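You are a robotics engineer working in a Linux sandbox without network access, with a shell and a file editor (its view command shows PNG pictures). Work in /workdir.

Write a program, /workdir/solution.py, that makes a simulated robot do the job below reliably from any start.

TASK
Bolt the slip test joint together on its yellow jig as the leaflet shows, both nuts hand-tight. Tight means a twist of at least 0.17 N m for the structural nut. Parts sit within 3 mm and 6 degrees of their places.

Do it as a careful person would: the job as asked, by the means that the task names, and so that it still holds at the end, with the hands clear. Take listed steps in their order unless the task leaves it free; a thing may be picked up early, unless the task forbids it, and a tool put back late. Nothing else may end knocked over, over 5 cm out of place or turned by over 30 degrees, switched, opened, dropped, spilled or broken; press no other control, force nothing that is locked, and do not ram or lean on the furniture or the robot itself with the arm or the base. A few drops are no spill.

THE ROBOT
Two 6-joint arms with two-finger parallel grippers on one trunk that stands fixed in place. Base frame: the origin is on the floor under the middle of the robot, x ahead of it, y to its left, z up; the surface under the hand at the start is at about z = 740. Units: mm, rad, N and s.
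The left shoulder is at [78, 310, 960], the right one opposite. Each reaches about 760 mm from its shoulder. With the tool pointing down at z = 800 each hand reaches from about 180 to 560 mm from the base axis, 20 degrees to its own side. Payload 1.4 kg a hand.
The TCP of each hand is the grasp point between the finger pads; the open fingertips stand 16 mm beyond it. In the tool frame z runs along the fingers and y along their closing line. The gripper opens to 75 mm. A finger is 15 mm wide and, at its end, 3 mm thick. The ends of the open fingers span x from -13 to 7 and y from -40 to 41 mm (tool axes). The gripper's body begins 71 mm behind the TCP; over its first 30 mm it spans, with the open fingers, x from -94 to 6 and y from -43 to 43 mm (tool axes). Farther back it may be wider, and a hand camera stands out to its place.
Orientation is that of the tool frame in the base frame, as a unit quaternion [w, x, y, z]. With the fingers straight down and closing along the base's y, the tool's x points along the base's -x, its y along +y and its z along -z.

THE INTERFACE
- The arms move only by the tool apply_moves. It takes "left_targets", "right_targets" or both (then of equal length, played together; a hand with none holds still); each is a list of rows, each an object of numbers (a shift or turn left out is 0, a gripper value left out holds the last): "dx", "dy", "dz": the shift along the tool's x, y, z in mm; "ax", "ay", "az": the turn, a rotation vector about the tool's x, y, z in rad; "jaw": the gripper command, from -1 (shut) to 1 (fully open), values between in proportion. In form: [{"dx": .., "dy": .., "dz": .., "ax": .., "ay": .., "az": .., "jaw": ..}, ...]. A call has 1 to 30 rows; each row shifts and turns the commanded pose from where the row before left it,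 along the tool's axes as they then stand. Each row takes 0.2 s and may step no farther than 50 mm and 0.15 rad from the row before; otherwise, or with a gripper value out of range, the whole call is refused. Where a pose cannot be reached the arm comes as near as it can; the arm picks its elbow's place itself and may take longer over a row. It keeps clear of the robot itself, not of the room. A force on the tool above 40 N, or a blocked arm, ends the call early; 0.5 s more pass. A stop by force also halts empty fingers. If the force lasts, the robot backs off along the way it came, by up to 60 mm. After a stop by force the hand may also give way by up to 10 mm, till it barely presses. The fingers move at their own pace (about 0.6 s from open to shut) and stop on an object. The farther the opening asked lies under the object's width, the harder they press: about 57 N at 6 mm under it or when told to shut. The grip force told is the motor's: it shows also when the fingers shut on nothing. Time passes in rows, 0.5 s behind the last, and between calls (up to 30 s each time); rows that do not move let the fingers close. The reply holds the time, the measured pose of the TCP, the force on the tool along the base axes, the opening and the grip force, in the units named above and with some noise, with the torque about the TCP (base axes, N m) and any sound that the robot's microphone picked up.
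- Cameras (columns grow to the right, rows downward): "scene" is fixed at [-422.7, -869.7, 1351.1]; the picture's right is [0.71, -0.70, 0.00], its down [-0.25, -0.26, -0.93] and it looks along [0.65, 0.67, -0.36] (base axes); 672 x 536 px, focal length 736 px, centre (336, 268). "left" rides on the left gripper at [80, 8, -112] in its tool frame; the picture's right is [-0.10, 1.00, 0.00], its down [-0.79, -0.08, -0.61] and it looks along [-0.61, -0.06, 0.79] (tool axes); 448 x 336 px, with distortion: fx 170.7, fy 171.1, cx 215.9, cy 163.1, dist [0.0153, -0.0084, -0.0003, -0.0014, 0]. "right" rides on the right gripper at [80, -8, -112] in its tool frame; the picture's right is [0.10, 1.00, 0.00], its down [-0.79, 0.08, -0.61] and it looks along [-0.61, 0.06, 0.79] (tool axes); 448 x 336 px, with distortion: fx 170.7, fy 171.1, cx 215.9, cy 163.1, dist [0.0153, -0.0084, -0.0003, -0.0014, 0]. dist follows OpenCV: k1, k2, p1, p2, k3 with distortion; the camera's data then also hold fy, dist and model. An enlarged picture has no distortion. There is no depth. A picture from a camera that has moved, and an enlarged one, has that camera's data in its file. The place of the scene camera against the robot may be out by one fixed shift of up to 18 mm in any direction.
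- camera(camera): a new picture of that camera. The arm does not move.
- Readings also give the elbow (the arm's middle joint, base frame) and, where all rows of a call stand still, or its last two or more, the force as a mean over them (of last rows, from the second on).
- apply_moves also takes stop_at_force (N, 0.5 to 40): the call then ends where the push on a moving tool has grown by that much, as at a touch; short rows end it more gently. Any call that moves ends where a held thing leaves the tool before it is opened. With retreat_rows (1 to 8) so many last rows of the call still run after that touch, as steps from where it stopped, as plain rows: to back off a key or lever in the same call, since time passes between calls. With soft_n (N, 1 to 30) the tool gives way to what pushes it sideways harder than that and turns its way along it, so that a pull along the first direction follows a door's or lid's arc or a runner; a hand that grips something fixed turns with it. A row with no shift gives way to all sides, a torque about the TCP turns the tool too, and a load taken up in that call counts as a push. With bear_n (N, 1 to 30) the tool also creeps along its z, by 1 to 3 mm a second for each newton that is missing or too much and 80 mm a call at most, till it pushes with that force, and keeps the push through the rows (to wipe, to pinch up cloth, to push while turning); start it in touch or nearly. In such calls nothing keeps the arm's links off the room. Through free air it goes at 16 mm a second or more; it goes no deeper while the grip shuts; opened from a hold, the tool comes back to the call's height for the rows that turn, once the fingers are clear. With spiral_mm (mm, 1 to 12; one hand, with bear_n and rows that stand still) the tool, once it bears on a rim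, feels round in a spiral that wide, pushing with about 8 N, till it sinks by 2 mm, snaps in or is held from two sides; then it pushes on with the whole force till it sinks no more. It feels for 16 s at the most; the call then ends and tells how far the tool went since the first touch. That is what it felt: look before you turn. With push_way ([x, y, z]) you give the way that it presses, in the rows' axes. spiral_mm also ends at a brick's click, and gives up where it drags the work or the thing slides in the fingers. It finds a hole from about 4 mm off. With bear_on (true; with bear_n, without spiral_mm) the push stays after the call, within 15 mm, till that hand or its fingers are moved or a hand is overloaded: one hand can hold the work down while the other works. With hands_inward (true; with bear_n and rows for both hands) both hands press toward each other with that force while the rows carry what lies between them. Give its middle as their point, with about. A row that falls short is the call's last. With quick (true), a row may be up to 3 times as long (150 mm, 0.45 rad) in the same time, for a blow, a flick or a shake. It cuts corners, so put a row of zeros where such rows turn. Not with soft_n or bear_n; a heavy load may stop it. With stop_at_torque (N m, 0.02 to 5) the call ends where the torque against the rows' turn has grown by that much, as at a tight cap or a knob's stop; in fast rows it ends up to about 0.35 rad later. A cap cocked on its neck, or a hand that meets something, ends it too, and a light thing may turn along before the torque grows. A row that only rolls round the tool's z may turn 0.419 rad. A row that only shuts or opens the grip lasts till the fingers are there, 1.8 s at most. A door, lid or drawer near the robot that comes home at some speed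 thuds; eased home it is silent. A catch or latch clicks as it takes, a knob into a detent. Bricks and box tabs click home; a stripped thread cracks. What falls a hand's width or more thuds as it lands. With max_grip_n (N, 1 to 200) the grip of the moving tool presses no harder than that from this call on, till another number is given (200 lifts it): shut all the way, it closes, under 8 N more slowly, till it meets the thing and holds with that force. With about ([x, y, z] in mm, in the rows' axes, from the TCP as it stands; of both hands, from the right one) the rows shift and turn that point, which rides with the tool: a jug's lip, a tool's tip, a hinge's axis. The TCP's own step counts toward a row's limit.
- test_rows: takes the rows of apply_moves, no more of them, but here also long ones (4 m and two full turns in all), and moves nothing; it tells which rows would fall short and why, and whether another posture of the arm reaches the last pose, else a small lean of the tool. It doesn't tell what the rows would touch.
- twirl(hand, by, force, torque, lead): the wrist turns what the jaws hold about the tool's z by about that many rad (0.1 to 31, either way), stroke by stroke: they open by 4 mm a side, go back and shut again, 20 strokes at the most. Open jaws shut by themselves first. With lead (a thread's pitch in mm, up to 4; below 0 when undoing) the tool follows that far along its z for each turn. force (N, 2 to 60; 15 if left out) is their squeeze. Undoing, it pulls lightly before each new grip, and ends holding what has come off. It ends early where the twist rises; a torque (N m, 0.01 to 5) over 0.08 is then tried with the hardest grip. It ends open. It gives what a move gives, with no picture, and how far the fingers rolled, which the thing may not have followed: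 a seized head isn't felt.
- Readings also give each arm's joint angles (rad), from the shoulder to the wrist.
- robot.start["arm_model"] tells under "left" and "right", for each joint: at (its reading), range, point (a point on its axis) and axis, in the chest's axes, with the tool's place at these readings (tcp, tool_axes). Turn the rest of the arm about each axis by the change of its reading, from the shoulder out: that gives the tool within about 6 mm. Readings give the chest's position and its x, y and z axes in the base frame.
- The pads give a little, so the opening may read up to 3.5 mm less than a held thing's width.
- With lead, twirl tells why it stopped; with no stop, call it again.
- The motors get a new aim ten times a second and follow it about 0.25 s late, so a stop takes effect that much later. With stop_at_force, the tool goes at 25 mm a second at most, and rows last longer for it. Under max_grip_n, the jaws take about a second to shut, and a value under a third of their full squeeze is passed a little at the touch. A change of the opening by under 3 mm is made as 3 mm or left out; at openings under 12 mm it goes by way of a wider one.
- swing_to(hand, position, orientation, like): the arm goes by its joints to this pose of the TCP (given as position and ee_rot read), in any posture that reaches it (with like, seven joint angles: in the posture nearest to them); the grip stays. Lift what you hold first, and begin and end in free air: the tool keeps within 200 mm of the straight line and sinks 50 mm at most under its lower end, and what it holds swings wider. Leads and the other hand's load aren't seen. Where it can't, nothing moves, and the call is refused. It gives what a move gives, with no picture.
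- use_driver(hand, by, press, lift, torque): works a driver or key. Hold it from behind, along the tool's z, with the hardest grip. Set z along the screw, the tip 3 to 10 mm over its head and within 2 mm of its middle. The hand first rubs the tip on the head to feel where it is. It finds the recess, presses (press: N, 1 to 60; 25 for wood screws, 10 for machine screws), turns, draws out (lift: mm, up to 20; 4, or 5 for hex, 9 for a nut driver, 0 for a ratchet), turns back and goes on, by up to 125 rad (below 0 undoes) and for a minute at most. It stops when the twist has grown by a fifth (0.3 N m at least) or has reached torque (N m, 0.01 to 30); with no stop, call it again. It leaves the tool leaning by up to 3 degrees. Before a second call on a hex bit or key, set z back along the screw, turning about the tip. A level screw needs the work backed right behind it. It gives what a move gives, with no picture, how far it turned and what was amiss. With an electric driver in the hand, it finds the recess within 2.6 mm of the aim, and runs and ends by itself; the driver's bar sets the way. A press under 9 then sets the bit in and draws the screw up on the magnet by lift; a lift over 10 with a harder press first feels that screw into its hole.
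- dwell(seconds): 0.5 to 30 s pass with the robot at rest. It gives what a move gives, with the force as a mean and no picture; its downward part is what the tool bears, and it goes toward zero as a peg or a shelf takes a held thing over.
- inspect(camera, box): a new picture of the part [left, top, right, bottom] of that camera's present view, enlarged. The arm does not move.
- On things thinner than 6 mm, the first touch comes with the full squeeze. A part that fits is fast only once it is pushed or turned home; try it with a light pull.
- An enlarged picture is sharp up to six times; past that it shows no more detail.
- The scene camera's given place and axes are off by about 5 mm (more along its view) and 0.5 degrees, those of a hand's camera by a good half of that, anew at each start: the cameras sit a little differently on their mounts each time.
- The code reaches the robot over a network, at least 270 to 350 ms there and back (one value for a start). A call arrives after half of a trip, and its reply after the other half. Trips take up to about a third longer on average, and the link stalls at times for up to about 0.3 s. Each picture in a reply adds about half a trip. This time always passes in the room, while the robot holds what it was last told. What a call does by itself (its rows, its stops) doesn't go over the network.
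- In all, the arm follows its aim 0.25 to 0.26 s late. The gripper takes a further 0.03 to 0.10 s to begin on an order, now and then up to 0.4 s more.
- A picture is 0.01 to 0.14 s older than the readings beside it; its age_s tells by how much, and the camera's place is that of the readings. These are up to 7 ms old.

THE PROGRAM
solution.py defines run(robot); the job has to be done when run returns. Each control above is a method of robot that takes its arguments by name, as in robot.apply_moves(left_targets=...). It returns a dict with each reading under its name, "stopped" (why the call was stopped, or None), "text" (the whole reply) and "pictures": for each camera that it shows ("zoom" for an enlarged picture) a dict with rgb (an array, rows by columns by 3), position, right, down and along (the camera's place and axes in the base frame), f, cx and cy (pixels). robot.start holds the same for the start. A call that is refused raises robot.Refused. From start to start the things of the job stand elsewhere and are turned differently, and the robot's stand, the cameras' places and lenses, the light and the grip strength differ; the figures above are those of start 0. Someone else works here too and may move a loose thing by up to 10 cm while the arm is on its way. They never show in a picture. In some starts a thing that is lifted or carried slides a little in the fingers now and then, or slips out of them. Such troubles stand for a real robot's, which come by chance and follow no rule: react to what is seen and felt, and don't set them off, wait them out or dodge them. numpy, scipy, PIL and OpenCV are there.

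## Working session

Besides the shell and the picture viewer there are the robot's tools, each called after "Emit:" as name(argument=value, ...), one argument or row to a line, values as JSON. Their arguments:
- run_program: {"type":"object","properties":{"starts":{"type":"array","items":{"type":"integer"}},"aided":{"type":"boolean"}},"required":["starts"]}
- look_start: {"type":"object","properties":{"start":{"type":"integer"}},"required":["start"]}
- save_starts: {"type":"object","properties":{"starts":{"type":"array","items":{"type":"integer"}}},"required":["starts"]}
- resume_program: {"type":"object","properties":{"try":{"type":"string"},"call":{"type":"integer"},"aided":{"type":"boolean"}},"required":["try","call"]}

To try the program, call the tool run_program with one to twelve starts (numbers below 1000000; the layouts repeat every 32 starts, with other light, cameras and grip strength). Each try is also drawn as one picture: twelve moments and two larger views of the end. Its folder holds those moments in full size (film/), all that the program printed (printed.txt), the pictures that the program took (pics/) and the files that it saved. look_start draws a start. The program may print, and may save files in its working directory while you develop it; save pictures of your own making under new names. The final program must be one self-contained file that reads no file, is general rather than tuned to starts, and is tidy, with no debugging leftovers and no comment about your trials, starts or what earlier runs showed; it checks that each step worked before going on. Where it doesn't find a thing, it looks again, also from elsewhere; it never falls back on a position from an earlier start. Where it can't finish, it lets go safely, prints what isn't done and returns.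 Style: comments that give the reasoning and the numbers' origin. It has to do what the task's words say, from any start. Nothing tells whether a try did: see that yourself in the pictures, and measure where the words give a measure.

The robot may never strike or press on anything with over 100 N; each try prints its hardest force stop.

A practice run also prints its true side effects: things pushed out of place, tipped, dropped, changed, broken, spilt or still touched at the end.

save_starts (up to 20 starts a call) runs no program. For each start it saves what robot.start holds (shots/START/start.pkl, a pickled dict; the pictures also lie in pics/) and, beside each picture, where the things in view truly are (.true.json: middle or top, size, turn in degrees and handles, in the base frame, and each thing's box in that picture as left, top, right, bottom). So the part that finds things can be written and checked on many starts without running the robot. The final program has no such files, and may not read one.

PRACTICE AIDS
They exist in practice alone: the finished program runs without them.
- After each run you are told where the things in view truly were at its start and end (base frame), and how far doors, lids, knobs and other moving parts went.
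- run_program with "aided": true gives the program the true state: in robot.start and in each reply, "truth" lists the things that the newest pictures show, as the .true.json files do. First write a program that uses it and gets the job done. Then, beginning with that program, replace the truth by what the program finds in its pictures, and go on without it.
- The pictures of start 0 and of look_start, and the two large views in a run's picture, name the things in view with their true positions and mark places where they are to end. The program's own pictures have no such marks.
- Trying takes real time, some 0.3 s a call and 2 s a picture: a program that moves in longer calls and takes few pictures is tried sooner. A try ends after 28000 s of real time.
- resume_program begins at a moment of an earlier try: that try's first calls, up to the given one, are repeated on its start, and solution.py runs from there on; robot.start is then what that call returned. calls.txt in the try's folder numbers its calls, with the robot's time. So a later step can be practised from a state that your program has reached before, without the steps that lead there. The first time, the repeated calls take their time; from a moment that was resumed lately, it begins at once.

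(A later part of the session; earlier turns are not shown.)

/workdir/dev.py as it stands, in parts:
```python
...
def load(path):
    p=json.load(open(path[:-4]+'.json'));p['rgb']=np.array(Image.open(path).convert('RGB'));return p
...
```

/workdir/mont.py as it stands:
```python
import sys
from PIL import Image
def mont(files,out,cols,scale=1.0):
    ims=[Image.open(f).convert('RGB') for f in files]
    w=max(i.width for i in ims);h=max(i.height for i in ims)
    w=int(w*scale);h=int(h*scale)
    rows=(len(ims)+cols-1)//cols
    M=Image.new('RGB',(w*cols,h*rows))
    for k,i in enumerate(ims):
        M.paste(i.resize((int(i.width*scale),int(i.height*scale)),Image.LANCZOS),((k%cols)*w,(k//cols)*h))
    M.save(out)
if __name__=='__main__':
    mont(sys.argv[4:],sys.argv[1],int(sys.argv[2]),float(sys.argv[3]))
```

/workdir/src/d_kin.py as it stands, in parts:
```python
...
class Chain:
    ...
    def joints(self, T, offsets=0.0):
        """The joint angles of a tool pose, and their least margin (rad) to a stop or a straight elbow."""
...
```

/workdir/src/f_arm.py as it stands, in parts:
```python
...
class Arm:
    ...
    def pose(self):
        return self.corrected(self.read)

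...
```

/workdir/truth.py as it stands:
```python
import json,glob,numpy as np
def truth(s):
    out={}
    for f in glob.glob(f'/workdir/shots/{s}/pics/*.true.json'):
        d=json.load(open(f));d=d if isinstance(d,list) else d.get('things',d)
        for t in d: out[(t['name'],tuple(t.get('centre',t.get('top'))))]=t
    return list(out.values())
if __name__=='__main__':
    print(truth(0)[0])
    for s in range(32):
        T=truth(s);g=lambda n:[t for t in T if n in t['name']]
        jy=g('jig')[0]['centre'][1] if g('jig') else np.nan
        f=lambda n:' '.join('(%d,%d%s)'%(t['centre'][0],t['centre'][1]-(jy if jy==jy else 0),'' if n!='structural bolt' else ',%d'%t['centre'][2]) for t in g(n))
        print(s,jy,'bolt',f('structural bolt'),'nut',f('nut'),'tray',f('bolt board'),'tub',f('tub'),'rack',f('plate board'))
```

```bash
cd /workdir; ls runs/010_start7; cut -c1-190 runs/010_start7/dbg.txt | grep -v "measure\|home \|held q" | head -150
```

```text
calls.txt
ck0.pkl
ck5.pkl
dbg.txt
film
film.png
pics
printed.txt
rec.pkl
solution.py
  0    0.0  travel right [400.0, -100.0, 950.0] [0, 0, 100, 0, 100, 100]
  2    4.4 fingers [4.39, -1.43, -3.4]
  3    4.4   new jig q 0.65 [549.1, -0.18, 739.99] -5.0 0.0
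  3    4.4  travel right [400.0, -260.18, 950.0] [0, 0, 0, 0, 0, 100]
  5   11.9   new tray q 0.67 [549.95, -261.43, 739.71] 0.0 0.0
  5   11.9   new tub q 0.79 [591.82, -490.25, 740.32] 0.0 0.0
  6   11.9   new washer q 0.78 [532.55, -260.82, 757.19] 0.0 0.0
  6   11.9   new nut q 0.71 [481.97, -329.89, 747.11] 0.0 0.0
  6   11.9   new nut q 0.7 [572.03, -330.61, 747.18] 0.0 0.0
  6   11.9   new bolt q 0.68 [380.65, -306.14, 739.93] 0.0 0.0
  7   11.9   new washer q 0.81 [532.88, -190.86, 756.95] 0.0 0.0
  7   11.9   new washer q 0.8 [462.93, -190.22, 756.84] 0.0 0.0
  7   11.9  travel right [470.0, -260.18, 950.0] [0, 0, 0, 0, 0, 0]
 11   27.1  travel right [470.0, -30.18, 950.0] [0, 0, 0, 0, 0, 0]
 13   37.6   new leaflet q 0.84 [719.6, 8.77, 740.17] 0.0 0.0
 15   37.6   new bolt q 0.61 [627.84, 142.93, 739.95] 30.57 0.0
 15   37.6  travel right [270.0, -450.0, 1000.0] [0, 0, 0, 0, 100, 100]
 16   52.7  travel left [400.0, 259.82, 950.0] [0, 0, 0, 0, 0, 100]
 18   56.3 fingers [0.57, -1.06, -1.39]
 19   56.3   new rack q 0.72 [543.38, 275.77, 739.99] -5.0 0.0
 21   56.3   new cover plate q 0.92 [503.8, 278.64, 757.79] 0.0 0.0
 21   56.3   new cover plate q 0.83 [423.79, 285.29, 757.83] 0.0 0.0
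 21   56.3  travel left [470.0, 259.82, 950.0] [0, 0, 0, 0, 0, 0]
 25   73.6  travel left [270.0, 450.0, 1000.0] [0, 0, 0, 0, 100, 100]
 26   84.0  travel right [307.37, -335.76, 950.0] [0, 0, 100, 100, 100, 100]
 30   86.6  travel right [423.33, -335.76, 950.0] [0, 0, 0, 0, 0, 100]
 34   92.0   new washer q 0.77 [461.67, -260.17, 757.13] 0.0 0.0
 34   92.0  travel right [470.0, -335.76, 950.0] [0, 0, 0, 0, 0, 0]
 38   99.9  travel right [307.37, -175.76, 950.0] [0, 0, 0, 0, 0, 0]
 42  109.0  travel right [423.33, -175.76, 950.0] [0, 0, 0, 0, 0, 100]
 46  114.1  travel right [470.0, -175.76, 950.0] [0, 0, 0, 0, 0, 0]
 50  120.9   new pull plate q 0.82 [662.77, 265.92, 757.83] -8.86 0.0
 50  120.9  travel right [307.37, -5.76, 950.0] [0, 0, 0, 0, 0, 100]
 54  132.6  travel right [423.33, -5.76, 950.0] [0, 0, 0, 0, 100, 100]
 58  138.0   new pull plate q 0.82 [583.28, 271.74, 758.1] 171.07 0.0
 58  138.0 CHECKPOINT 0
 58  138.0 take bolt [628.77, 142.72, 767.64] left cost 0.48 ht -14/29 skew [0.0, 0.0] 
 58  138.0  travel right [270.0, -450.0, 1000.0] [0, 0, 0, 0, 100, 100]
 59  149.7  travel left [609.88, 147.48, 835.45] [0, 0, 0, 0, 100, 100]
 64  158.8   at 15 miss [-0.8, 0.5, -3.3, 0.3, 0.5, 0.1] F [1.4, -0.2, 1.1]
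 66  160.7   at 15 miss [-0.0, 0.3, -0.3, 0.3, 0.3, 0.1] F [3.0, 0.1, 1.6]
 68  163.5   at 0 miss [1.1, -0.2, 1.0, 0.2, 0.1, 0.0] F [0.6, -0.2, 2.2]
 71  166.5   at 0 miss [0.9, -1.1, 3.4, -0.3, -0.4, -0.2] F [6.0, -1.9, -1.3]
 74  169.5   at 0 miss [1.2, -0.7, 1.5, 0.1, -0.2, -0.1] F [1.3, 1.1, -2.4]
 77  173.8   shut 14.8 [3.0, -0.2, 1.9, -0.1, -0.3, 0.1]
 80  176.9 offer bolt 30 cost 0.18 ht -40/29 margin 0.94
 80  176.9  travel left [540.85, 26.58, 827.15] [10, 0, 0, 0, 0, 0]
 85  184.2   line up miss [-0.1, -0.4, -1.1, -0.3, 0.2, 0.0] F [2.1, -0.4, 1.3]
 87  187.1   lowered to 0.2 miss [1.4, -1.9, -0.9, -0.2, 0.2, -1.0] F [-7.3, 3.3, 0.5]
 89  189.1   lowered to -1.0 miss [1.2, -1.4, -1.7, -0.2, 0.2, -0.2] F [-4.9, 2.6, 1.5]
 92  194.0 confirm bolt 30 True [0.6, 0.1, 0.8, 0.3, 0.6, -0.9]
 92  194.0 CHECKPOINT 1
 92  194.0 take bolt [379.65, -305.9, 767.73] right cost 0.41 ht 30/19 skew [0.0, 0.0] 
 92  194.0  travel left [270.0, 450.0, 1000.0] [0, 0, 0, 0, 100, 100]
 93  201.6  travel right [368.22, -312.75, 835.84] [0, 0, 0, 0, 0, 100]
 98  208.9   at 15 miss [0.3, -1.8, -0.3, -0.4, 0.4, -0.4] F [-2.0, -1.1, 1.6]
100  210.9   at 15 miss [-0.5, -0.6, 0.7, -0.1, 0.1, -0.1] F [-5.5, 0.8, 0.8]
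102  213.6   at 0 miss [-0.4, -1.0, 0.2, -0.2, -0.2, -0.2] F [-0.4, -0.6, 2.3]
103  215.8   shut 14.6 [-0.6, -0.6, 0.7, 0.2, -0.0, 0.2]
106  219.0   HELD NOT SEEN
106  219.0 offer bolt -30 cost 0.26 ht 29/20 margin 0.59
106  219.0  travel right [542.38, -37.04, 829.52] [1, 0, 0, 0, 0, 0]
111  227.9   line up miss [0.2, 1.1, 1.4, -0.0, -0.3, -0.4] F [-8.2, -5.6, -1.1]
114  230.9   line up miss [-0.1, 0.3, 0.3, 0.1, 0.2, 0.1] F [-5.8, -5.2, -2.5]
116  233.9   lowered to 0.2 miss [2.2, 0.2, -1.2, 0.4, -0.3, 0.8] F [11.8, 6.3, 1.2]
118  235.9   lowered to -1.0 miss [1.4, 0.2, -1.6, 0.4, -0.3, -0.0] F [-12.4, -6.0, -1.4]
121  240.3 confirm bolt -30 True [-0.8, -0.9, 2.3, -0.4, 0.5, -0.5]
121  240.3 CHECKPOINT 2
121  240.3 take washer [532.79, -190.89, 758.95] right cost 0.37 ht 12/30 skew [0.0, 0.0] 
121  240.3  travel right [510.06, -196.12, 830.55] [0, 0, 0, 0, 0, 0]
126  249.5   at 15 miss [-1.2, -0.2, -3.4, -0.3, 0.5, 0.1] F [-6.7, -1.5, 1.6]
128  251.4   at 15 miss [0.2, -0.1, -0.2, -0.1, 0.2, 0.6] F [0.7, -0.6, 2.7]
130  254.0   at 0 miss [-0.4, 0.6, -0.5, 0.1, 0.4, -0.2] F [0.5, 0.9, 2.2]
131  256.3   shut 27.9 [-0.4, 0.5, -0.5, 0.1, 0.4, -0.5]
134  259.4 offer washer 30 cost 0.23 ht 29/30 margin 0.72
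134  259.4  travel right [540.12, 21.51, 854.66] [4, 0, 0, 0, 0, 0]
139  267.6   line up miss [3.0, 0.4, -0.4, 0.3, -0.6, -0.1] F [-7.2, -6.0, 0.2]
141  270.0   line up miss [0.5, -0.1, -1.2, -0.0, 0.0, 0.2] F [-1.8, -1.2, 1.4]
143  273.1   lowered to 37.3 miss [0.5, 0.2, 0.3, 0.2, -1.0, 0.2] F [-2.3, -1.2, 0.9]
145  276.9   lowered to 2.14 miss [2.2, 0.7, -1.3, 0.2, -1.2, 0.1] F [6.2, 5.0, 4.2]
148  281.6 confirm washer 30 True [-1.0, -0.3, 0.9, 0.1, -0.6, 0.1]
148  281.6 CHECKPOINT 3
148  281.6 take washer [461.63, -260.2, 759.13] right cost 0.27 ht 0/20 skew [0.0, 0.0] 
148  281.6  travel right [445.06, -260.35, 830.88] [12, 6, 2, 4, 0, 0]
153  292.6   at 15 miss [-0.7, 1.7, 0.4, 0.1, 0.3, 0.4] F [1.6, 0.6, 0.5]
156  295.7   at 15 miss [-1.1, -0.2, -0.5, -0.1, -0.0, -0.1] F [-4.8, -1.2, 1.0]
158  298.5   at 0 miss [-0.7, -0.4, -0.7, -0.1, -0.0, 0.3] F [-2.3, -0.7, 1.3]
159  300.8   shut 28.7 [-0.6, -0.1, -0.6, -0.1, -0.1, 0.3]
162  304.0 offer washer -30 cost 0.2 ht 29/19 margin 0.57
162  304.0  travel right [539.07, -39.54, 854.94] [0, 0, 0, 0, 0, 0]
167  312.6   line up miss [1.7, 0.7, 2.8, 0.5, -0.4, 0.0] F [12.4, 6.4, -0.5]
171  316.9   line up miss [1.0, 0.4, 1.4, 0.1, -0.2, -0.0] F [-2.1, -0.3, -0.6]
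175  321.2   line up miss [1.0, 0.4, 1.5, 0.0, -0.2, -0.0] F [9.5, 5.9, 0.4]
178  324.4   line up miss [0.2, -0.1, -0.2, -0.0, 0.2, -0.0] F [-9.4, -4.2, 0.9]
180  327.3   lowered to 37.3 miss [0.4, -0.0, -1.7, 0.3, -0.2, 0.0] F [-7.4, -3.7, 0.4]
182  331.4   lowered to 1.59 miss [1.3, 0.8, -2.8, 0.4, -1.2, 0.1] F [-3.9, -1.3, 1.3]
185  336.0 confirm washer -30 True [-0.2, -0.9, 1.3, -0.4, -0.2, 0.1]
185  336.0 CHECKPOINT 4
185  336.0 take cover plate [504.7, 278.39, 760.82] left cost 1.65 ht 77/34 skew [-7.0, 0.0] 
185  336.0  travel right [270.0, -450.0, 1000.0] [0, 0, 0, 0, 100, 100]
186  343.1  travel left [499.21, 252.71, 831.66] [0, 0, 0, 0, 100, 100]
191  352.5   at 15 miss [-1.3, 2.2, 0.7, 0.4, 0.1, -0.1] F [-7.8, 2.5, 0.8]
194  355.7   at 15 miss [0.8, -1.6, 1.3, -0.4, 0.0, -0.2] F [4.4, -1.8, -0.3]
196  357.7   at 15 miss [-0.2, -0.8, 0.3, -0.4, 0.3, -0.1] F [-1.2, 0.7, -0.7]
198  360.1   at 0 miss [-1.2, -1.1, -3.9, -0.0, 0.4, -0.2] F [-0.4, 0.1, 2.5]
200  362.1   at 0 miss [0.6, 0.1, -0.1, -0.1, -0.0, -0.0] F [0.6, 0.7, 1.9]
201  365.0   shut 49.2 [-0.7, 0.6, 0.1, -0.1, 0.1, 0.0]
204  368.4 offer cover plate 0 cost 0.66 ht -89/35 margin 0.38
204  368.4  travel left [543.78, 3.39, 855.7] [32, 14, 0, 0, 0, 0]
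210  382.2   line up miss [1.9, -2.9, 3.8, -0.8, -0.5, -0.2] F [-8.8, 4.0, -2.8]
213  385.4   line up miss [0.2, 0.7, 0.3, 0.2, 0.2, 0.2] F [-8.2, 3.8, -2.9]
215  388.5   lowered to 33.3 miss [0.5, 0.4, -1.6, 0.1, 0.2, 0.2] F [4.5, -1.6, -1.2]
217  392.2   lowered to -1.0 miss [0.5, -0.3, -3.8, 0.1, 0.4, 0.0] F [-11.8, 4.3, -2.4]
220  397.3 confirm cover plate 0 True [-0.3, 0.9, -0.2, -0.5, 0.2, -0.1]
220  397.3 CHECKPOINT 5
220  397.3 take pull plate [583.75, 271.32, 763.05] left cost 3.1 ht -81/35 skew [14.0, 0.0] 
220  397.3  travel left [579.63, 296.96, 833.88] [0, 0, 0, 0, 0, 0]
225  406.1   at 15 miss [-1.0, 1.0, -4.2, 0.7, 0.6, 0.3] F [2.7, 0.7, 1.2]
228  409.4   at 15 miss [0.3, 1.3, 0.9, 0.2, 0.0, -0.0] F [-11.3, -1.4, 1.4]
230  412.4   at 0 miss [0.6, 0.5, 0.3, -0.1, -0.3, 0.0] F [3.1, 1.2, 1.1]
231  415.4   shut 50.0 [0.4, 0.3, 1.7, -0.3, -0.2, 0.0]
233  418.7   HALTED left hand out of reach, approached as far as the arm can [-5.4, -0.3, -2.5]
233  418.7 end; real 710 s, cpu 127 s
```

View /workdir/runs/010_start7/film.png

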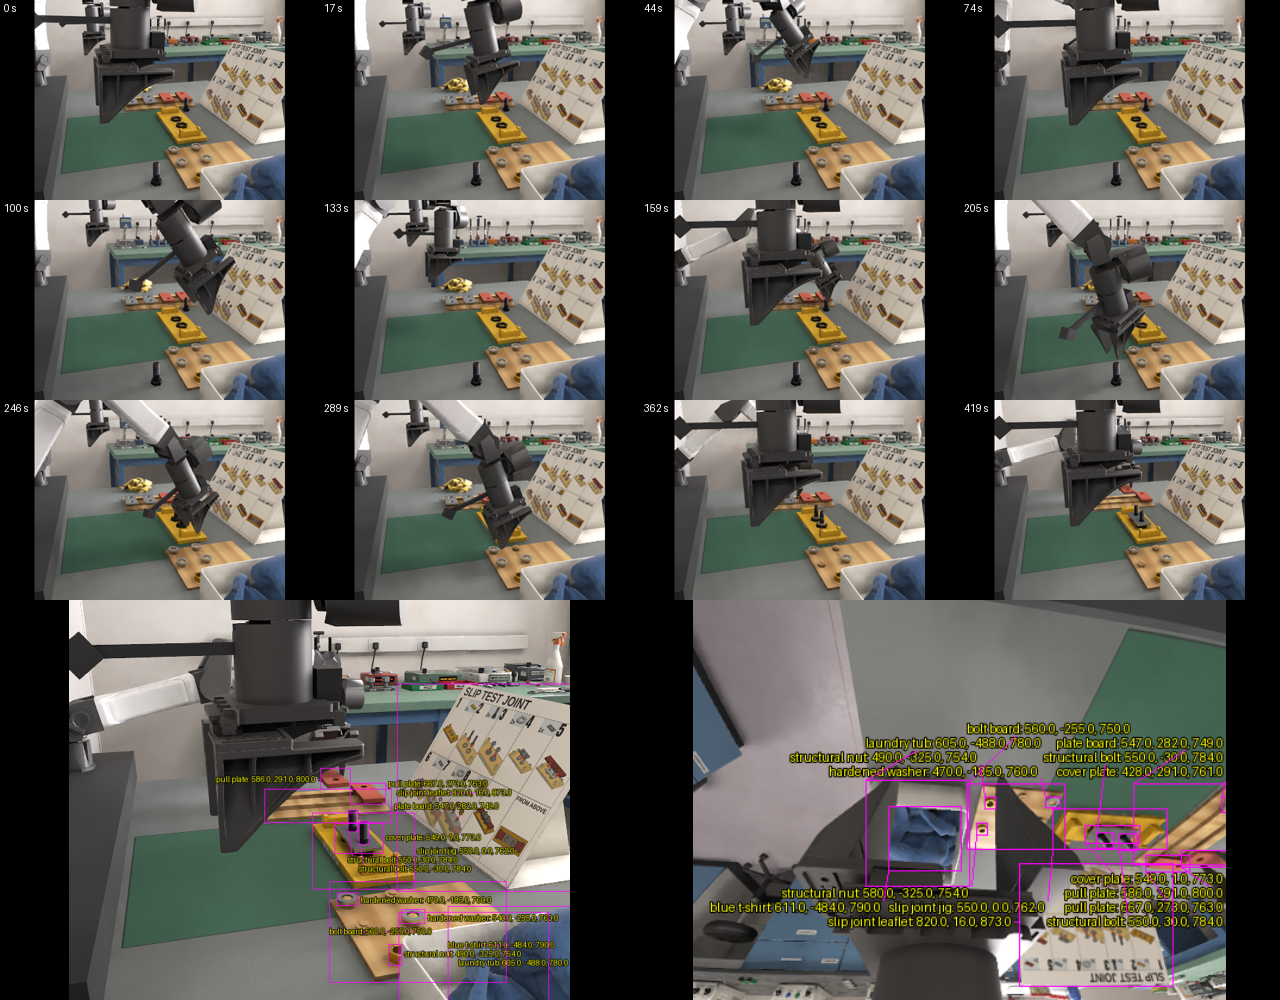

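```bash
cd /workdir; tail -32 runs/010_start4/dbg.txt | cut -c1-170; echo; grep -v "measure\|home \|held q\|travel" runs/010_start16/dbg.txt | cut -c1-170 | tail -32
```

```text
 56  142.2    measure jig q 0.76 n 448 [2.5, 2.1, 2.1, -0.1, -0.1, 0.2] chi 2.46
 56  142.2    measure tray q 0.87 n 234 [1.0, 0.2, -0.1, -0.0, 0.1, 0.1] chi 1.07
 56  142.2    measure rack q 0.79 n 162 [-0.1, -0.5, 0.2, 0.2, -0.2, 0.2] chi 1.33
 57  142.2    measure jig q 0.82 n 483 [0.1, 0.2, 0.0, -0.0, 0.1, -0.0] chi 0.69
 57  142.2    measure tray q 0.88 n 462 [0.2, -0.1, -0.0, 0.0, 0.0, 0.1] chi 0.62
 58  142.2    measure jig q 0.86 n 507 [-0.0, 0.1, 0.1, -0.1, 0.0, 0.0] chi 0.47
 58  142.2    measure tray q 0.0 n 0 [0.0, 0.0, 0.0, 0.0, 0.0, 0.0] chi 0.0
 58  142.2    measure pull plate q 0.71 n 180 [-1.5, -3.0, 1.7, 0.1, -0.6, 1.4] chi 2.65
 58  142.2   new pull plate q 0.68 [614.62, 304.1, 740.71] -179.93 0.0
 58  142.2 CHECKPOINT 0
 58  142.2 take bolt [654.44, -327.7, 774.39] right cost 0.64 ht -10/34 skew [0.0, 0.0] 
 58  142.2  travel left [270.0, 450.0, 1000.0] [0, 0, 100, 100, 100, 100]
 59  153.4  travel right [632.43, -323.76, 842.02] [59, 46, 30, 26, 104, 100]
 61  158.3    measure jig q 0.0 n 0 [0.0, 0.0, 0.0, 0.0, 0.0, 0.0] chi 0.0
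 61  158.3    measure tray q 0.94 n 140 [0.4, 0.2, -1.6, -0.2, 0.0, 0.0] chi 1.08
 61  158.3    measure rack q 0.0 n 0 [0.0, 0.0, 0.0, 0.0, 0.0, 0.0] chi 0.0
 62  158.3    measure bolt q 0.79 n 462 [-2.0, -0.1, 0.9, -0.0, 0.8, -2.0] chi 2.88
 64  162.0    measure bolt q 0.73 n 455 [-0.1, -1.5, 0.2, -0.0, 0.3, -0.1] chi 2.61
 64  162.0   at 15 miss [0.2, -2.8, 0.3, -0.4, 0.2, -0.4] F [-8.2, 0.2, 1.1]
 64  162.0      home [0.2, -2.8, 0.3, -0.4, 0.2, -0.4] lead [1.0, -0.5, -0.1, 0.3, -0.2, -0.3]
 65  163.9      home [-2.7, 0.8, -1.6, 0.3, 0.4, 0.2] lead [1.2, -2.5, 0.1, -0.0, -0.1, -0.6]
 67  164.9    measure bolt q 0.73 n 455 [-0.0, -1.3, 0.1, 0.1, 0.2, -0.0] chi 3.39
 67  164.9   at 15 miss [0.2, 0.5, 0.8, 0.0, 0.0, 0.2] F [8.4, 0.3, -0.4]
 69  167.2    measure bolt q 0.66 n 450 [-0.4, -0.6, -0.2, 0.0, 0.0, -0.0] chi 1.93
 69  167.2   at 0 miss [0.8, 1.1, 0.4, 0.1, -0.1, 0.2] F [-0.9, 0.2, 1.8]
 69  167.2      home [0.8, 1.1, 0.4, 0.1, -0.1, 0.2] lead [-0.8, -1.9, -1.2, 0.2, 0.2, -0.5]
 70  169.1      home [0.9, 1.1, 0.5, -0.0, -0.2, 0.2] lead [-0.2, -1.1, -0.9, 0.3, 0.2, -0.3]
 72  170.2    measure bolt q 0.67 n 451 [-0.0, 0.2, 0.3, -0.0, 0.1, 0.0] chi 1.01
 72  170.2   at 0 miss [0.8, 0.6, 0.3, -0.0, -0.1, 0.2] F [-0.1, -0.3, 1.4]
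 73  172.3   shut 14.7 [0.1, -0.2, -0.4, 0.0, -0.1, 0.0]
 75  176.1   HALTED stopped in row 5 (right hand): the held thing left the tool; the commanded pose is now the measured one [2.2, -1.3, 0.1]
 75  176.1 end; real 281 s, cpu 77 s

 11   28.5   new washer q 0.85 [545.71, -257.04, 757.26] 0.0 0.0
 11   28.5   new bolt q 0.66 [799.16, -230.5, 740.02] 20.38 0.0
 13   38.8   new leaflet q 0.8 [733.94, 17.47, 740.21] 0.0 0.0
 16   48.7 fingers [3.57, -1.36, -2.66]
 17   48.7   new rack q 0.67 [440.01, 277.02, 739.81] 0.0 0.0
 19   48.7   new cover plate q 0.84 [432.73, 275.28, 758.1] 0.0 0.0
 19   48.7   new cover plate q 0.83 [513.63, 275.29, 758.07] 0.0 0.0
 44  101.0   new pull plate q 0.81 [609.91, 301.28, 740.28] -179.93 0.0
 48  107.1   new pull plate q 0.68 [693.43, 301.7, 740.7] 0.0 0.0
 48  107.1 CHECKPOINT 0
 48  107.1 take bolt [414.19, -284.34, 767.7] right cost 0.54 ht 44/29 skew [0.0, 0.0] 
 53  122.2   at 15 miss [-0.4, 2.1, -1.4, -0.2, 0.4, 0.1] F [-1.7, -1.0, 2.9]
 56  125.0   at 15 miss [-1.3, -1.4, 0.4, -0.2, 0.0, -0.3] F [-3.5, 0.4, 1.1]
 59  127.9   at 15 miss [-0.4, -0.1, -0.0, 0.1, 0.0, 0.0] F [3.5, 0.2, -2.7]
 61  130.6   at 0 miss [1.0, -1.1, -0.9, -0.1, -0.2, -0.0] F [-0.8, -0.8, 1.6]
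 64  133.5   at 0 miss [-0.6, -0.4, 0.2, -0.1, 0.1, 0.2] F [-0.1, 0.0, 0.7]
 65  135.6   shut 14.6 [-0.5, -0.5, 0.1, 0.0, 0.2, 0.2]
 68  138.7 offer bolt 30 cost 0.33 ht 40/30 margin 0.59
 73  147.4   line up miss [1.0, 1.6, 0.4, 0.3, -0.5, -0.5] F [6.3, 4.3, -0.8]
 77  151.5   line up miss [-2.0, -0.9, -3.8, 0.2, 0.3, 0.8] F [-11.6, -7.1, -0.4]
 81  155.4   line up miss [-2.6, -1.8, -2.5, -0.4, 0.6, -0.6] F [-6.8, -5.2, -0.2]
 85  159.5   line up miss [-1.3, -0.9, -3.0, -0.3, 0.4, 0.6] F [-5.9, -4.4, -1.1]
 89  163.7   line up miss [0.4, 0.1, 1.6, 0.2, -0.3, 0.4] F [-0.3, -1.4, -2.2]
 94  169.5   lowered to 0.2 miss [1.8, 2.4, -4.0, -0.8, 0.5, -1.3] F [-6.5, -2.6, 0.3]
 96  171.6   lowered to -1.0 miss [1.8, 0.7, -2.9, 0.2, -0.6, -0.5] F [-6.0, -4.9, -0.2]
 99  176.0 confirm bolt 30 True [-0.6, -1.2, 1.6, -0.9, 1.1, 0.3]
 99  176.0 CHECKPOINT 1
 99  176.0 SETBACK no bolt is within reach
 99  176.0 SETBACK no bolt is within reach
 99  176.0 SETBACK no bolt is within reach
 99  176.0 SETBACK no bolt is within reach
 99  176.0 end; real 295 s, cpu 69 s
```

```bash
cd /workdir; grep -v "measure\|home \|held q\| at 15\|line up" runs/010_start0/dbg.txt | cut -c1-150 | tail -62
```

```text
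 40   93.2   shut 14.8 [-0.1, -0.7, 0.5, 0.0, -0.1, 0.1]
 43   96.3 offer bolt 30 cost 0.25 ht 50/30 margin 0.71
 43   96.3  travel right [556.92, -8.82, 828.87] [0, 0, 0, 0, 0, 0]
 57  115.8   lowered to 0.2 miss [1.3, 2.7, -0.2, -0.1, -0.3, -1.4] F [-10.9, -4.2, -0.3]
 59  117.9   lowered to -1.0 miss [1.3, 0.6, -1.1, -0.1, -0.3, 1.1] F [-9.9, -6.2, 2.1]
 62  122.2 confirm bolt 30 True [-0.1, -1.3, 1.7, -0.7, 0.3, -1.2]
 62  122.2 CHECKPOINT 1
 62  122.2 take bolt [733.94, -253.01, 750.34] right cost 7.44 ht -2/40 skew [0.0, 0.0] stop
 62  122.2  travel right [681.12, -250.92, 821.17] [6, 0, 0, 0, 0, 0]
 68  137.5 SETBACK a bolt isn't where it was
 68  137.5  travel right [470.0, -253.24, 950.0] [0, 0, 0, 0, 0, 0]
 71  140.9   new bolt q 0.72 [706.39, -252.12, 752.93] 90.0 95.31
 71  140.9 take bolt [733.9, -253.22, 750.36] right cost 7.44 ht -2/40 skew [0.0, 0.0] stop
 71  140.9  travel right [681.08, -251.11, 821.19] [0, 0, 0, 0, 0, 0]
 77  157.1 SETBACK a bolt isn't where it was
 77  157.1  travel right [470.0, -253.36, 950.0] [0, 0, 0, 0, 0, 0]
 80  160.3   new bolt q 0.77 [709.8, -252.54, 752.91] 86.62 95.31
 80  160.3 take bolt [737.3, -253.78, 750.35] right cost 7.55 ht -2/44 skew [0.0, 0.0] stop
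 80  160.3  travel right [682.11, -251.29, 820.62] [0, 0, 0, 0, 0, 0]
 90  178.4   at 0 miss [-1.2, -0.1, 0.1, -0.0, 0.2, 0.2] F [-8.1, -1.1, 2.0]
 93  181.2   at 0 miss [-1.2, 0.1, 0.6, -0.1, 0.4, -0.0] F [-10.7, 0.5, 0.8]
 95  183.0   at 0 miss [0.1, 0.2, 0.7, 0.2, 0.2, -0.1] F [-4.5, -0.5, -1.0]
 96  184.9   shut 26.5 [0.2, -0.3, 0.8, 0.2, 0.2, -0.1]
 99  188.0  travel right [382.75, -82.09, 821.72] [0, 0, 0, 0, 0, 0]
107  202.8 take bolt [414.73, -36.13, 752.02] left cost 5.74 ht 67/-31 skew [10.0, 0.0] 
107  202.8  travel right [270.0, -450.0, 1000.0] [0, 0, 0, 0, 100, 100]
108  210.6  travel left [433.06, -0.08, 820.26] [0, 0, 0, 0, 100, 100]
115  222.7   at 0 miss [-0.1, -0.1, -1.8, 0.4, -0.0, -0.0] F [3.2, -0.1, -1.8]
116  224.7   shut 14.8 [-0.3, 0.2, -2.0, 0.2, -0.1, 0.0]
119  228.0 offer bolt -30 cost 1.6 ht -30/63 margin 1.05
119  228.0  travel left [549.96, -60.31, 842.51] [43, 23, 0, 0, 0, 0]
130  245.2   lowered to 0.2 miss [0.3, -1.8, -0.0, 0.1, 1.5, 5.8] F [-6.0, 4.4, 3.6]
132  248.5   lowered to -1.0 miss [0.5, 0.5, -2.0, -1.8, 0.4, 2.7] F [-8.4, 6.2, 4.8]
135  253.7 confirm bolt -30 True [2.5, -1.6, -1.8, 0.2, 0.2, 0.7]
135  253.7 CHECKPOINT 2
135  253.7 take washer [495.93, -219.28, 759.47] right cost 0.37 ht 39/30 skew [0.0, 0.0] 
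135  253.7  travel left [270.0, 450.0, 1000.0] [0, 0, 0, 0, 0, 100]
136  263.4  travel right [478.04, -234.24, 831.08] [0, 0, 100, 0, 100, 100]
143  273.8   at 0 miss [-1.1, -0.6, -0.3, -0.0, -0.2, 0.2] F [-0.1, -0.4, 1.5]
146  276.6   at 0 miss [0.6, -1.2, 0.9, -0.1, -0.1, 0.1] F [2.1, -0.5, -3.0]
149  279.5   at 0 miss [-0.6, -0.8, -0.7, -0.0, 0.2, 0.3] F [-1.7, 0.6, -0.4]
150  281.5   shut 28.6 [-1.3, -0.9, -1.2, -0.1, 0.4, 0.3]
153  284.6 offer washer 30 cost 0.23 ht 41/30 margin 0.75
153  284.6  travel right [555.66, -10.58, 855.16] [0, 0, 0, 0, 0, 0]
160  295.6   lowered to 37.3 miss [0.1, -0.4, -0.2, 0.1, 0.4, 0.0] F [1.3, 0.1, 1.8]
162  299.5   lowered to 1.44 miss [0.8, 0.1, -1.3, 0.4, 0.2, 0.2] F [-0.1, -0.2, 1.7]
165  304.1 confirm washer 30 True [-0.0, -0.0, 0.4, -0.0, -0.0, 0.0]
165  304.1 CHECKPOINT 3
165  304.1 take washer [562.29, -292.23, 759.45] right cost 0.34 ht 0/30 skew [0.0, 0.0] 
165  304.1  travel right [538.96, -291.89, 831.06] [13, 5, 0, 0, 0, 0]
172  316.3   at 0 miss [0.1, -0.3, 1.3, -0.1, -0.3, 0.3] F [-4.0, -0.9, 2.7]
173  318.8   shut 28.6 [-0.5, 0.2, 1.1, -0.1, -0.3, 0.2]
176  321.9 offer washer -30 cost 0.18 ht 21/29 margin 0.95
176  321.9  travel right [557.31, -70.25, 852.83] [0, 0, 0, 0, 0, 0]
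186  335.2   lowered to 37.3 miss [-0.0, -0.4, -2.3, -0.1, 0.0, -0.0] F [0.3, 0.1, 1.7]
188  338.9   lowered to 4.02 miss [-0.2, -0.4, -2.4, 0.0, -0.1, 0.1] F [-0.4, -0.4, 2.4]
191  343.4 confirm washer -30 True [-0.3, 0.6, 0.3, -0.1, -0.1, -0.0]
191  343.4 CHECKPOINT 4
191  343.4 take cover plate [431.55, 196.71, 760.75] right cost 1.57 ht 89/40 skew [0.0, 0.0] 
191  343.4  travel right [431.54, 167.62, 831.19] [16, 1, 0, 0, 0, 0]
203  360.8   HALTED right hand out of reach, approached as far as the arm can [0.0, -0.4, 2.1]
203  360.8 end; real 570 s, cpu 97 s
```

```bash
cd /workdir; cat off.py t28.py; for s in 4 16 7 0; do echo == $s; grep "rack\|new pull\|new cover" runs/010_start$s/dbg.txt | head -9 | cut -c1-120; done; ls runs/010_start16/pics | head -40 | tr '\n' ' '
```

```text
"""offline harness on run 009"""
from dev import *
from truth import truth
class FR:
    def __init__(s,d):
        s.log=pickle.load(open(d+'/rec.pkl','rb'));s.start=s.log[0][2]
        for k in s.start['pictures']: s.start['pictures'][k]['rgb']=load(f'{d}/pics/000_{k}.png')['rgb']
        s.next=None
    def camera(s,camera): return {'pictures':{camera:load(s.next)}}
    def inspect(s,camera,box): return {'pictures':{'zoom':load(s.next)}}
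def setup(st,run='009'):
    d=f'runs/{run}_start{st}';r=FR(d);B=Belief()
    fs=[f for f in sorted(glob.glob(d+'/pics/*.png')) if '/000_' not in f]
    arms={};files={}
    for side,part in(('right',fs[:13]),('left',fs[13:])):
        A=Arm(r,side,B);r.next=part[0];A.find_fingers();arms[side]=A;files[side]=part[1:]
    return r,B,arms,files
def shot(r,A,f):
    r.next=f;return A.photo(None if 'zoom' not in f else [0,0,1,1])
STARTS=(0,2,24,1,16,7,28,3,15,23,26,10)
from off import *
NAME={BOLT:'structural bolt',NUT:'nut',WASHER:'washer',COVER:'cover',PULL:'pull',TUB:'tub'}
NEED={BOLT:2,NUT:2,WASHER:4,COVER:2,PULL:2}
JY={0:-50,2:-50,24:-100,1:50,16:0,7:0,28:50,3:-100,15:-50,23:100,26:0,10:0}
for st in map(int,sys.argv[1:]):
    r,B,arms,files=setup(st);S=Scene(B);TR=truth(st);t0=time.time();jy=JY[st];when={}
    FX={('right',0):[(JIG,(460,640,-180,180)),(TRAY,(470,650,jy-345,jy-165))],('right',1):[(TUB,(510,690,jy-580,jy-400))],('right',3):[(LEAFLET,(640,820,jy-70,jy+110))],('left',0):[(RACK,(460,640,jy+180,jy+360))]}
    for side in('right','left'):
        A=arms[side]
        for k in range(4):
            v=shot(r,A,files[side][3*k])
            for th in S.fixtures(): S.measure(A,v,th,80)
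            for kind,area in FX.get((side,k),[]): S.discover(A,v,[kind],area,np.arange(-20,21,5)*DEG)
            if (side,k)==('right',0): continue
            for tile in(1,2):
                v=shot(r,A,files[side][3*k+tile])
                for th in S.fixtures(): S.measure(A,v,th,120)
                kinds=[q for q in((BOLT,NUT,WASHER) if side=='right' else (BOLT,COVER,PULL)) if len(S.loose(q))<NEED[q]]
                for th in S.discover(A,v,kinds,(300,840,-540,270) if side=='right' else (300,750,0,540)): when[th]=f'{side[0]}{k}'
    to=pose([550,jy,740])@inverse(S.loose(JIG)[0].pose);line=f'{st} {time.time()-t0:.0f}s '+str(len(S.fixtures()))+str([apply(to,t.pose[:3,3])[:2].round()-[0,jy] for t in S.loose(LEAFLET)+S.loose(TUB)]).replace('array','')
    for kind in NEED:
        line+=f'\n    {kind.name} {len(S.loose(kind))}/{NEED[kind]}:'
        for th in S.loose(kind):
            p=apply(to,th.middle);d=min([np.linalg.norm(p[:2]-t_['centre'][:2]) for t_ in TR if NAME[kind] in t_['name']]+[99])
            line+=f' {when[th]}'+(f'({p[0]:.0f},{p[1]:.0f},{p[2]:.0f}) d{d:.0f}' if d>3 else '')+(' L' if lean_of(th.pose)>1 else '')+(f' yaw{yaw_of(th.pose)/DEG:.0f}' if kind is PULL else '')
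    print(line.replace('\n    ',' | '),flush=True)
== 4
 18   55.9    measure rack q 0.81 n 136 [-5.4, 0.8, 3.5, 0.4, 0.0, 0.9] chi 1.04
 18   55.9   new rack q 0.81 [444.34, 287.26, 740.13] 0.0 0.0
 20   55.9   new cover plate q 0.93 [439.0, 286.57, 758.08] 0.0 0.0
 20   55.9   new cover plate q 0.9 [519.27, 288.37, 758.04] 0.0 0.0
 22   74.6    measure rack q 0.88 n 93 [0.2, -0.2, 0.8, 0.1, -0.1, 0.1] chi 1.03
 24   74.6   new pull plate q 0.78 [701.45, 297.16, 740.66] 0.0 0.0
 27   89.7    measure rack q 0.72 n 94 [1.4, -0.0, 0.0, 0.1, 0.0, -0.2] chi 0.82
 31   94.7    measure rack q 0.66 n 17 [0.2, -0.2, -0.6, 0.0, 0.1, -0.1] chi 0.63
 35  100.7    measure rack q 0.0 n 0 [0.0, 0.0, 0.0, 0.0, 0.0, 0.0] chi 0.0
== 16
 17   48.7    measure rack q 0.68 n 144 [-1.3, -0.4, -3.2, -0.3, -0.2, -1.2] chi 1.31
 17   48.7   new rack q 0.67 [440.01, 277.02, 739.81] 0.0 0.0
 19   48.7   new cover plate q 0.84 [432.73, 275.28, 758.1] 0.0 0.0
 19   48.7   new cover plate q 0.83 [513.63, 275.29, 758.07] 0.0 0.0
 21   61.9    measure rack q 0.84 n 95 [-0.9, 0.5, 1.7, 0.1, -0.1, 0.4] chi 1.82
 26   74.6    measure rack q 0.59 n 94 [-0.0, -0.2, -0.3, 0.0, -0.0, 0.0] chi 0.37
 30   79.4    measure rack q 0.5 n 20 [0.3, -0.2, -0.4, 0.0, 0.1, -0.1] chi 0.5
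 34   86.4    measure rack q 0.0 n 0 [0.0, 0.0, 0.0, 0.0, 0.0, 0.0] chi 0.0
 38   96.2    measure rack q 0.39 n 186 [-0.8, 0.1, 0.9, 0.2, -0.1, 0.2] chi 1.1
== 7
 19   56.3    measure rack q 0.73 n 191 [-1.4, -2.7, 0.5, 0.1, 0.1, 0.2] chi 0.38
 19   56.3   new rack q 0.72 [543.38, 275.77, 739.99] -5.0 0.0
 21   56.3   new cover plate q 0.92 [503.8, 278.64, 757.79] 0.0 0.0
 21   56.3   new cover plate q 0.83 [423.79, 285.29, 757.83] 0.0 0.0
 23   73.6    measure rack q 0.83 n 112 [-0.1, 0.1, 0.0, 0.0, -0.0, 0.2] chi 0.47
 28   86.6    measure rack q 0.59 n 122 [0.6, -0.5, -0.9, 0.1, 0.0, -0.1] chi 1.06
 32   92.0    measure rack q 0.44 n 66 [0.2, -0.2, -0.6, -0.0, 0.1, -0.1] chi 0.76
 36   99.9    measure rack q 0.4 n 26 [-0.1, -0.0, -0.3, 0.0, 0.1, -0.0] chi 0.4
 40  109.0    measure rack q 0.57 n 175 [-1.0, 0.3, 1.6, 0.3, -0.0, 0.1] chi 1.52
== 0
 17   47.1    measure rack q 0.7 n 196 [-1.0, -2.6, -0.1, -0.0, -0.3, 0.1] chi 0.68
 17   47.1   new rack q 0.7 [551.75, 196.06, 740.02] 0.0 0.0
 18   47.1   new cover plate q 0.86 [511.95, 196.55, 757.9] 0.0 0.0
 18   47.1   new cover plate q 0.8 [431.55, 196.41, 757.81] 0.0 0.0
 21   61.0    measure rack q 0.83 n 117 [-0.1, 0.4, 0.5, 0.1, -0.0, 0.0] chi 0.52
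 22   61.0   new pull plate q 0.87 [591.38, 196.4, 757.92] -179.93 0.0
 22   61.0   new pull plate q 0.73 [671.92, 196.57, 758.08] -179.93 0.0
 25   77.3    measure rack q 0.0 n 0 [0.0, 0.0, 0.0, 0.0, 0.0, 0.0] chi 0.0
 45  103.5    measure rack q 0.83 n 129 [-0.3, 0.3, 1.0, 0.2, 0.2, -0.1] chi 1.29
000_left.json 000_left.png 000_right.json 000_right.png 000_scene.json 000_scene.png 002_zoom.json 002_zoom.png 003_right.json 003_right.png 007_right.json 007_right.png 008_zoom.json 008_zoom.png 010_zoom.json 010_zoom.png 014_right.json 014_right.png 015_zoom.json 015_zoom.png 016_zoom.json 016_zoom.png 019_right.json 019_right.png 023_zoom.json 023_zoom.png 024_left.json 024_left.png 025_zoom.json 025_zoom.png 027_zoom.json 027_zoom.png 030_left.json 030_left.png 031_zoom.json 031_zoom.png 032_zoom.json 032_zoom.png 036_right.json 036_right.png 
```

```bash
cd /workdir; head -12 runs/010_start16/calls.txt | cut -c1-140; python mont.py v/a.png 3 1.0 runs/010_start16/pics/030_left.png runs/010_start16/pics/024_left.png runs/010_start16/pics/025_zoom.png runs/010_start16/pics/027_zoom.png runs/010_start16/pics/031_zoom.png runs/010_start16/pics/032_zoom.png; python -c "
from PIL import Image; print(Image.open('/workdir/v/a.png').size)"
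```

```text
1 4.3 s apply_moves
2 4.7 s inspect
3 5.5 s camera
4 12.5 s apply_moves
5 12.8 s camera
6 17.9 s inspect
7 23.1 s inspect
8 28.5 s apply_moves
9 28.8 s camera
10 29.7 s inspect
11 32.3 s inspect
12 38.8 s apply_moves
(1344, 672)
```

View /workdir/v/a.png

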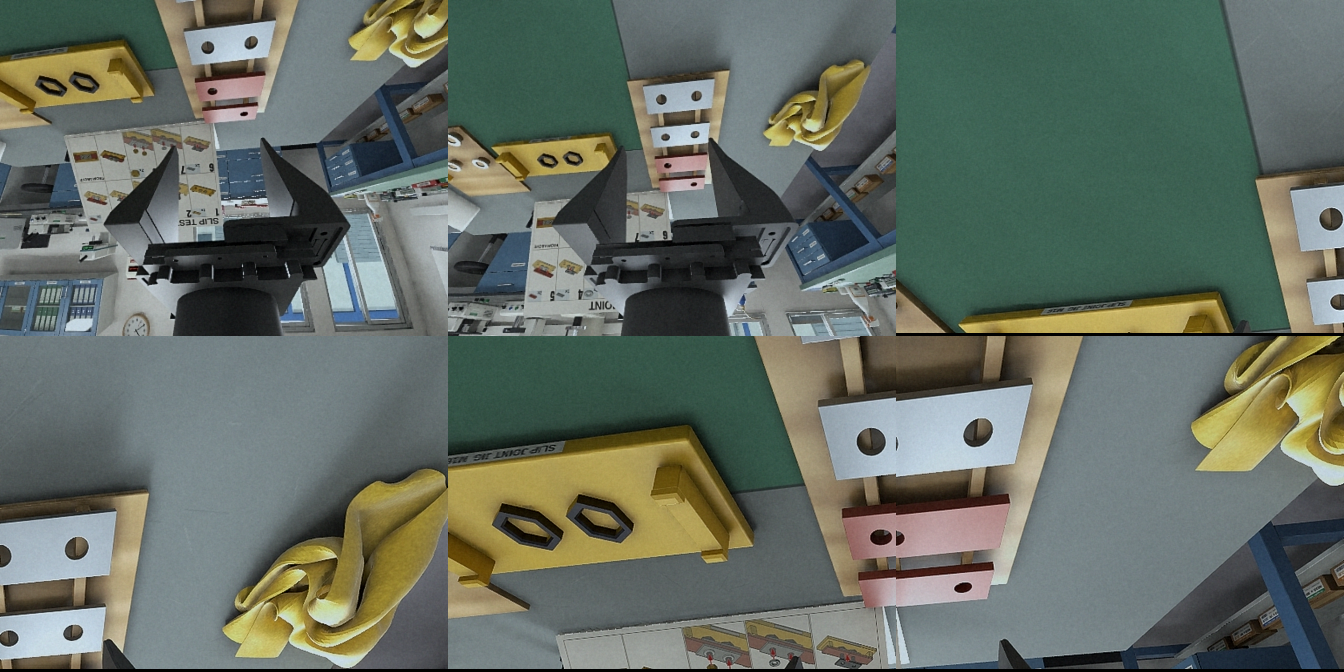

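```bash
cd /workdir; sed -n '/343.4 take/,$p' runs/010_start0/dbg.txt | cut -c1-150; cat > t32.py <<'E'
from dev import *
for st in (0,7):
    L=pickle.load(open(f'runs/010_start{st}/rec.pkl','rb'))
    side='right' if st==0 else 'left'
    C=Chain(L[0][2],side);print(C.limits.T)
    for n,kw,r in L[-4:]:
        if n=='apply_moves':
            w,x,y,z=r[side+'_ee_rot'];T=pose(r[side+'_position'],Rotation.from_quat([x,y,z,w]).as_matrix())
            print(len(kw[side+'_targets']),T[:3,3],C.joints(T),r[side+'_joint angles'],[ (k,v) for k,v in r.items() if 'reach' in k])
    print(L[-1][2]['text'][:600])
E
python t32.py
```

```text
191  343.4 take cover plate [431.55, 196.71, 760.75] right cost 1.57 ht 89/40 skew [0.0, 0.0] 
191  343.4  travel right [431.54, 167.62, 831.19] [16, 1, 0, 0, 0, 0]
193  349.6    measure jig q 0.0 n 0 [0.0, 0.0, 0.0, 0.0, 0.0, 0.0] chi 0.0
193  349.6    measure tray q 0.0 n 0 [0.0, 0.0, 0.0, 0.0, 0.0, 0.0] chi 0.0
193  349.6    measure rack q 0.61 n 77 [-3.2, 0.6, 1.0, 0.1, 0.2, 0.3] chi 2.91
194  349.6    measure cover plate q 0.89 n 556 [-2.4, 4.6, 4.0, 0.5, 0.2, 0.4] chi 5.13
196  352.8    measure cover plate q 0.84 n 544 [2.0, 3.9, 1.3, 0.3, 0.2, 0.0] chi 6.07
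196  352.8   at 15 miss [1.0, 2.4, 0.4, 0.1, 0.3, -0.5] F [2.5, 0.6, 0.2]
196  352.8      home [1.0, 2.4, 0.4, 0.1, 0.3, -0.5] lead [-1.6, 2.2, 1.2, 0.3, -0.2, 0.6]
197  354.6      home [0.8, 0.7, 6.6, 0.6, -0.6, -0.1] lead [-0.9, 3.9, 1.5, 0.4, 0.1, 0.2]
199  355.6    measure cover plate q 0.35 n 540 [2.1, 0.6, -1.8, -0.3, 0.1, 0.1] chi 5.15
199  355.6    measure cover plate q 0.85 n 548 [4.0, 4.5, 1.7, 0.3, 0.1, 0.0] chi 1.32
199  355.6   at 15 miss [2.5, 0.2, -0.8, -0.1, 0.4, -0.2] F [5.7, 5.2, -0.3]
199  355.6      home [2.5, 0.2, -0.8, -0.1, 0.4, -0.2] lead [-0.3, 4.4, 6.5, 0.9, -0.4, 0.1]
200  357.9      home [0.9, 1.6, 2.9, 0.4, -0.6, 0.1] lead [1.6, 4.6, 5.9, 0.8, -0.1, -0.0]
202  358.9    measure cover plate q 0.87 n 560 [3.5, 2.5, -0.5, 0.0, 0.1, -0.2] chi 5.4
202  358.9   at 15 miss [-3.6, -6.7, -13.5, -2.1, 1.5, 0.0] F [-0.3, -0.9, 2.1]
202  358.9      home [-3.6, -6.7, -13.5, -2.1, 1.5, 0.0] lead [2.3, 5.8, 8.1, 1.1, -0.6, 0.1]
203  360.8   HALTED right hand out of reach, approached as far as the arm can [0.0, -0.4, 2.1]
203  360.8 end; real 570 s, cpu 97 s
[[-2.58 -1.54  0.24 -1.54  0.03 -2.06]
 [ 3.02  2.06  3.05  1.54  3.11  2.06]]
1 [441.3 187.2 782.1] (array([-0.83,  1.42,  0.36,  0.86,  2.  ,  0.68]), np.float64(0.1214240659537637)) [0.834, 1.428, 0.0, 0.351, 0.862, 1.138, -0.682] []
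1 [448.6 197.  797.5] (array([-0.84,  1.42,  0.33,  0.84,  2.  ,  0.68]), np.float64(0.0876066492076667)) [0.836, 1.431, 0.0, 0.302, 0.85, 1.136, -0.682] []
1 [447.3 195.7 795.1] (array([-0.84,  1.41,  0.34,  0.83,  2.  ,  0.68]), np.float64(0.10286777268086333)) [0.836, 1.433, 0.0, 0.307, 0.853, 1.136, -0.682] [('right hand out of reach, approached as far as the arm can', 'row 1 (row 1: the arm is stretched; short by 11.0 mm and 0.035 rad)')]
time_s: 360.8
left_position: [276.1, 445.2, 1001.4]
left_ee_rot: [0.003, 0.017, 1.0, -0.01]
left_contact_force: [0.1, -0.1, 0.6]
left_torque: [0.08, -0.03, -0.01]
left_gripper_width: 75.1
left_gripper_force: 0.0
left_joint angles: [-0.515, 0.101, 0.0, 1.634, 1.41, 1.552, -0.552]
left_elbow: [101.1, 322.8, 1223.1]
right_position: [447.3, 195.7, 795.1]
right_ee_rot: [-0.249, 0.689, -0.641, -0.227]
right_contact_force: [0.0, -0.4, 2.1]
right_torque: [0.03, -0.03, 0.03]
right_gripper_width: 73.6
right_gripper_force: 0.0
right_joint angles: [0.836, 1.433, 0.0, 0.307, 0.853, 1.136, -0.682]
right_elb
[[-2.58 -1.54  0.24 -1.54  0.03 -2.06]
 [ 3.02  2.06  3.05  1.54  3.11  2.06]]
1 [584.7 281.  771.3] (array([-0.08,  1.19,  0.83,  1.06,  0.97, -1.44]), np.float64(0.477582967247536)) [-0.075, 1.189, 0.0, 0.827, 1.059, 0.969, -1.445] []
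2 [581.2 283.4 776.7] (array([-0.07,  1.18,  0.82,  1.09,  0.99, -1.44]), np.float64(0.44238561067931825)) [-0.073, 1.18, 0.0, 0.817, 1.093, 0.988, -1.445] []
7 [583.4 296.2 809. ] (array([-0.1 ,  1.34,  0.36,  1.48,  0.99, -1.64]), np.float64(0.05746399292942761)) [-0.098, 1.36, 0.0, 0.33, 1.499, 0.988, -1.639] [('left hand out of reach, approached as far as the arm can', 'row 5 (row 5: joint 4 at its end (1 is at the shoulder); short by 11.0 mm and 0.052 rad)')]
time_s: 418.7
left_position: [583.4, 296.2, 809.0]
left_ee_rot: [0.205, 0.663, 0.692, -0.201]
left_contact_force: [-5.4, -0.3, -2.5]
left_torque: [-0.01, -0.03, 0.02]
left_gripper_width: 50.0
left_gripper_force: 59.5
left_joint angles: [-0.098, 1.36, 0.0, 0.33, 1.499, 0.988, -1.639]
left_elbow: [337.1, 327.1, 1015.0]
left hand out of reach, approached as far as the arm can: row 5 (row 5: joint 4 at its end (1 is at the shoulder); short by 11.0 mm and 0.052 rad)
right_position: [280.8, -451.7, 998.0]
right_ee_rot: [0.022, 0.006, 1.0, -0.002]
right_contact_force: [1.0, -0.4, -0.6]
right_torque: 
```

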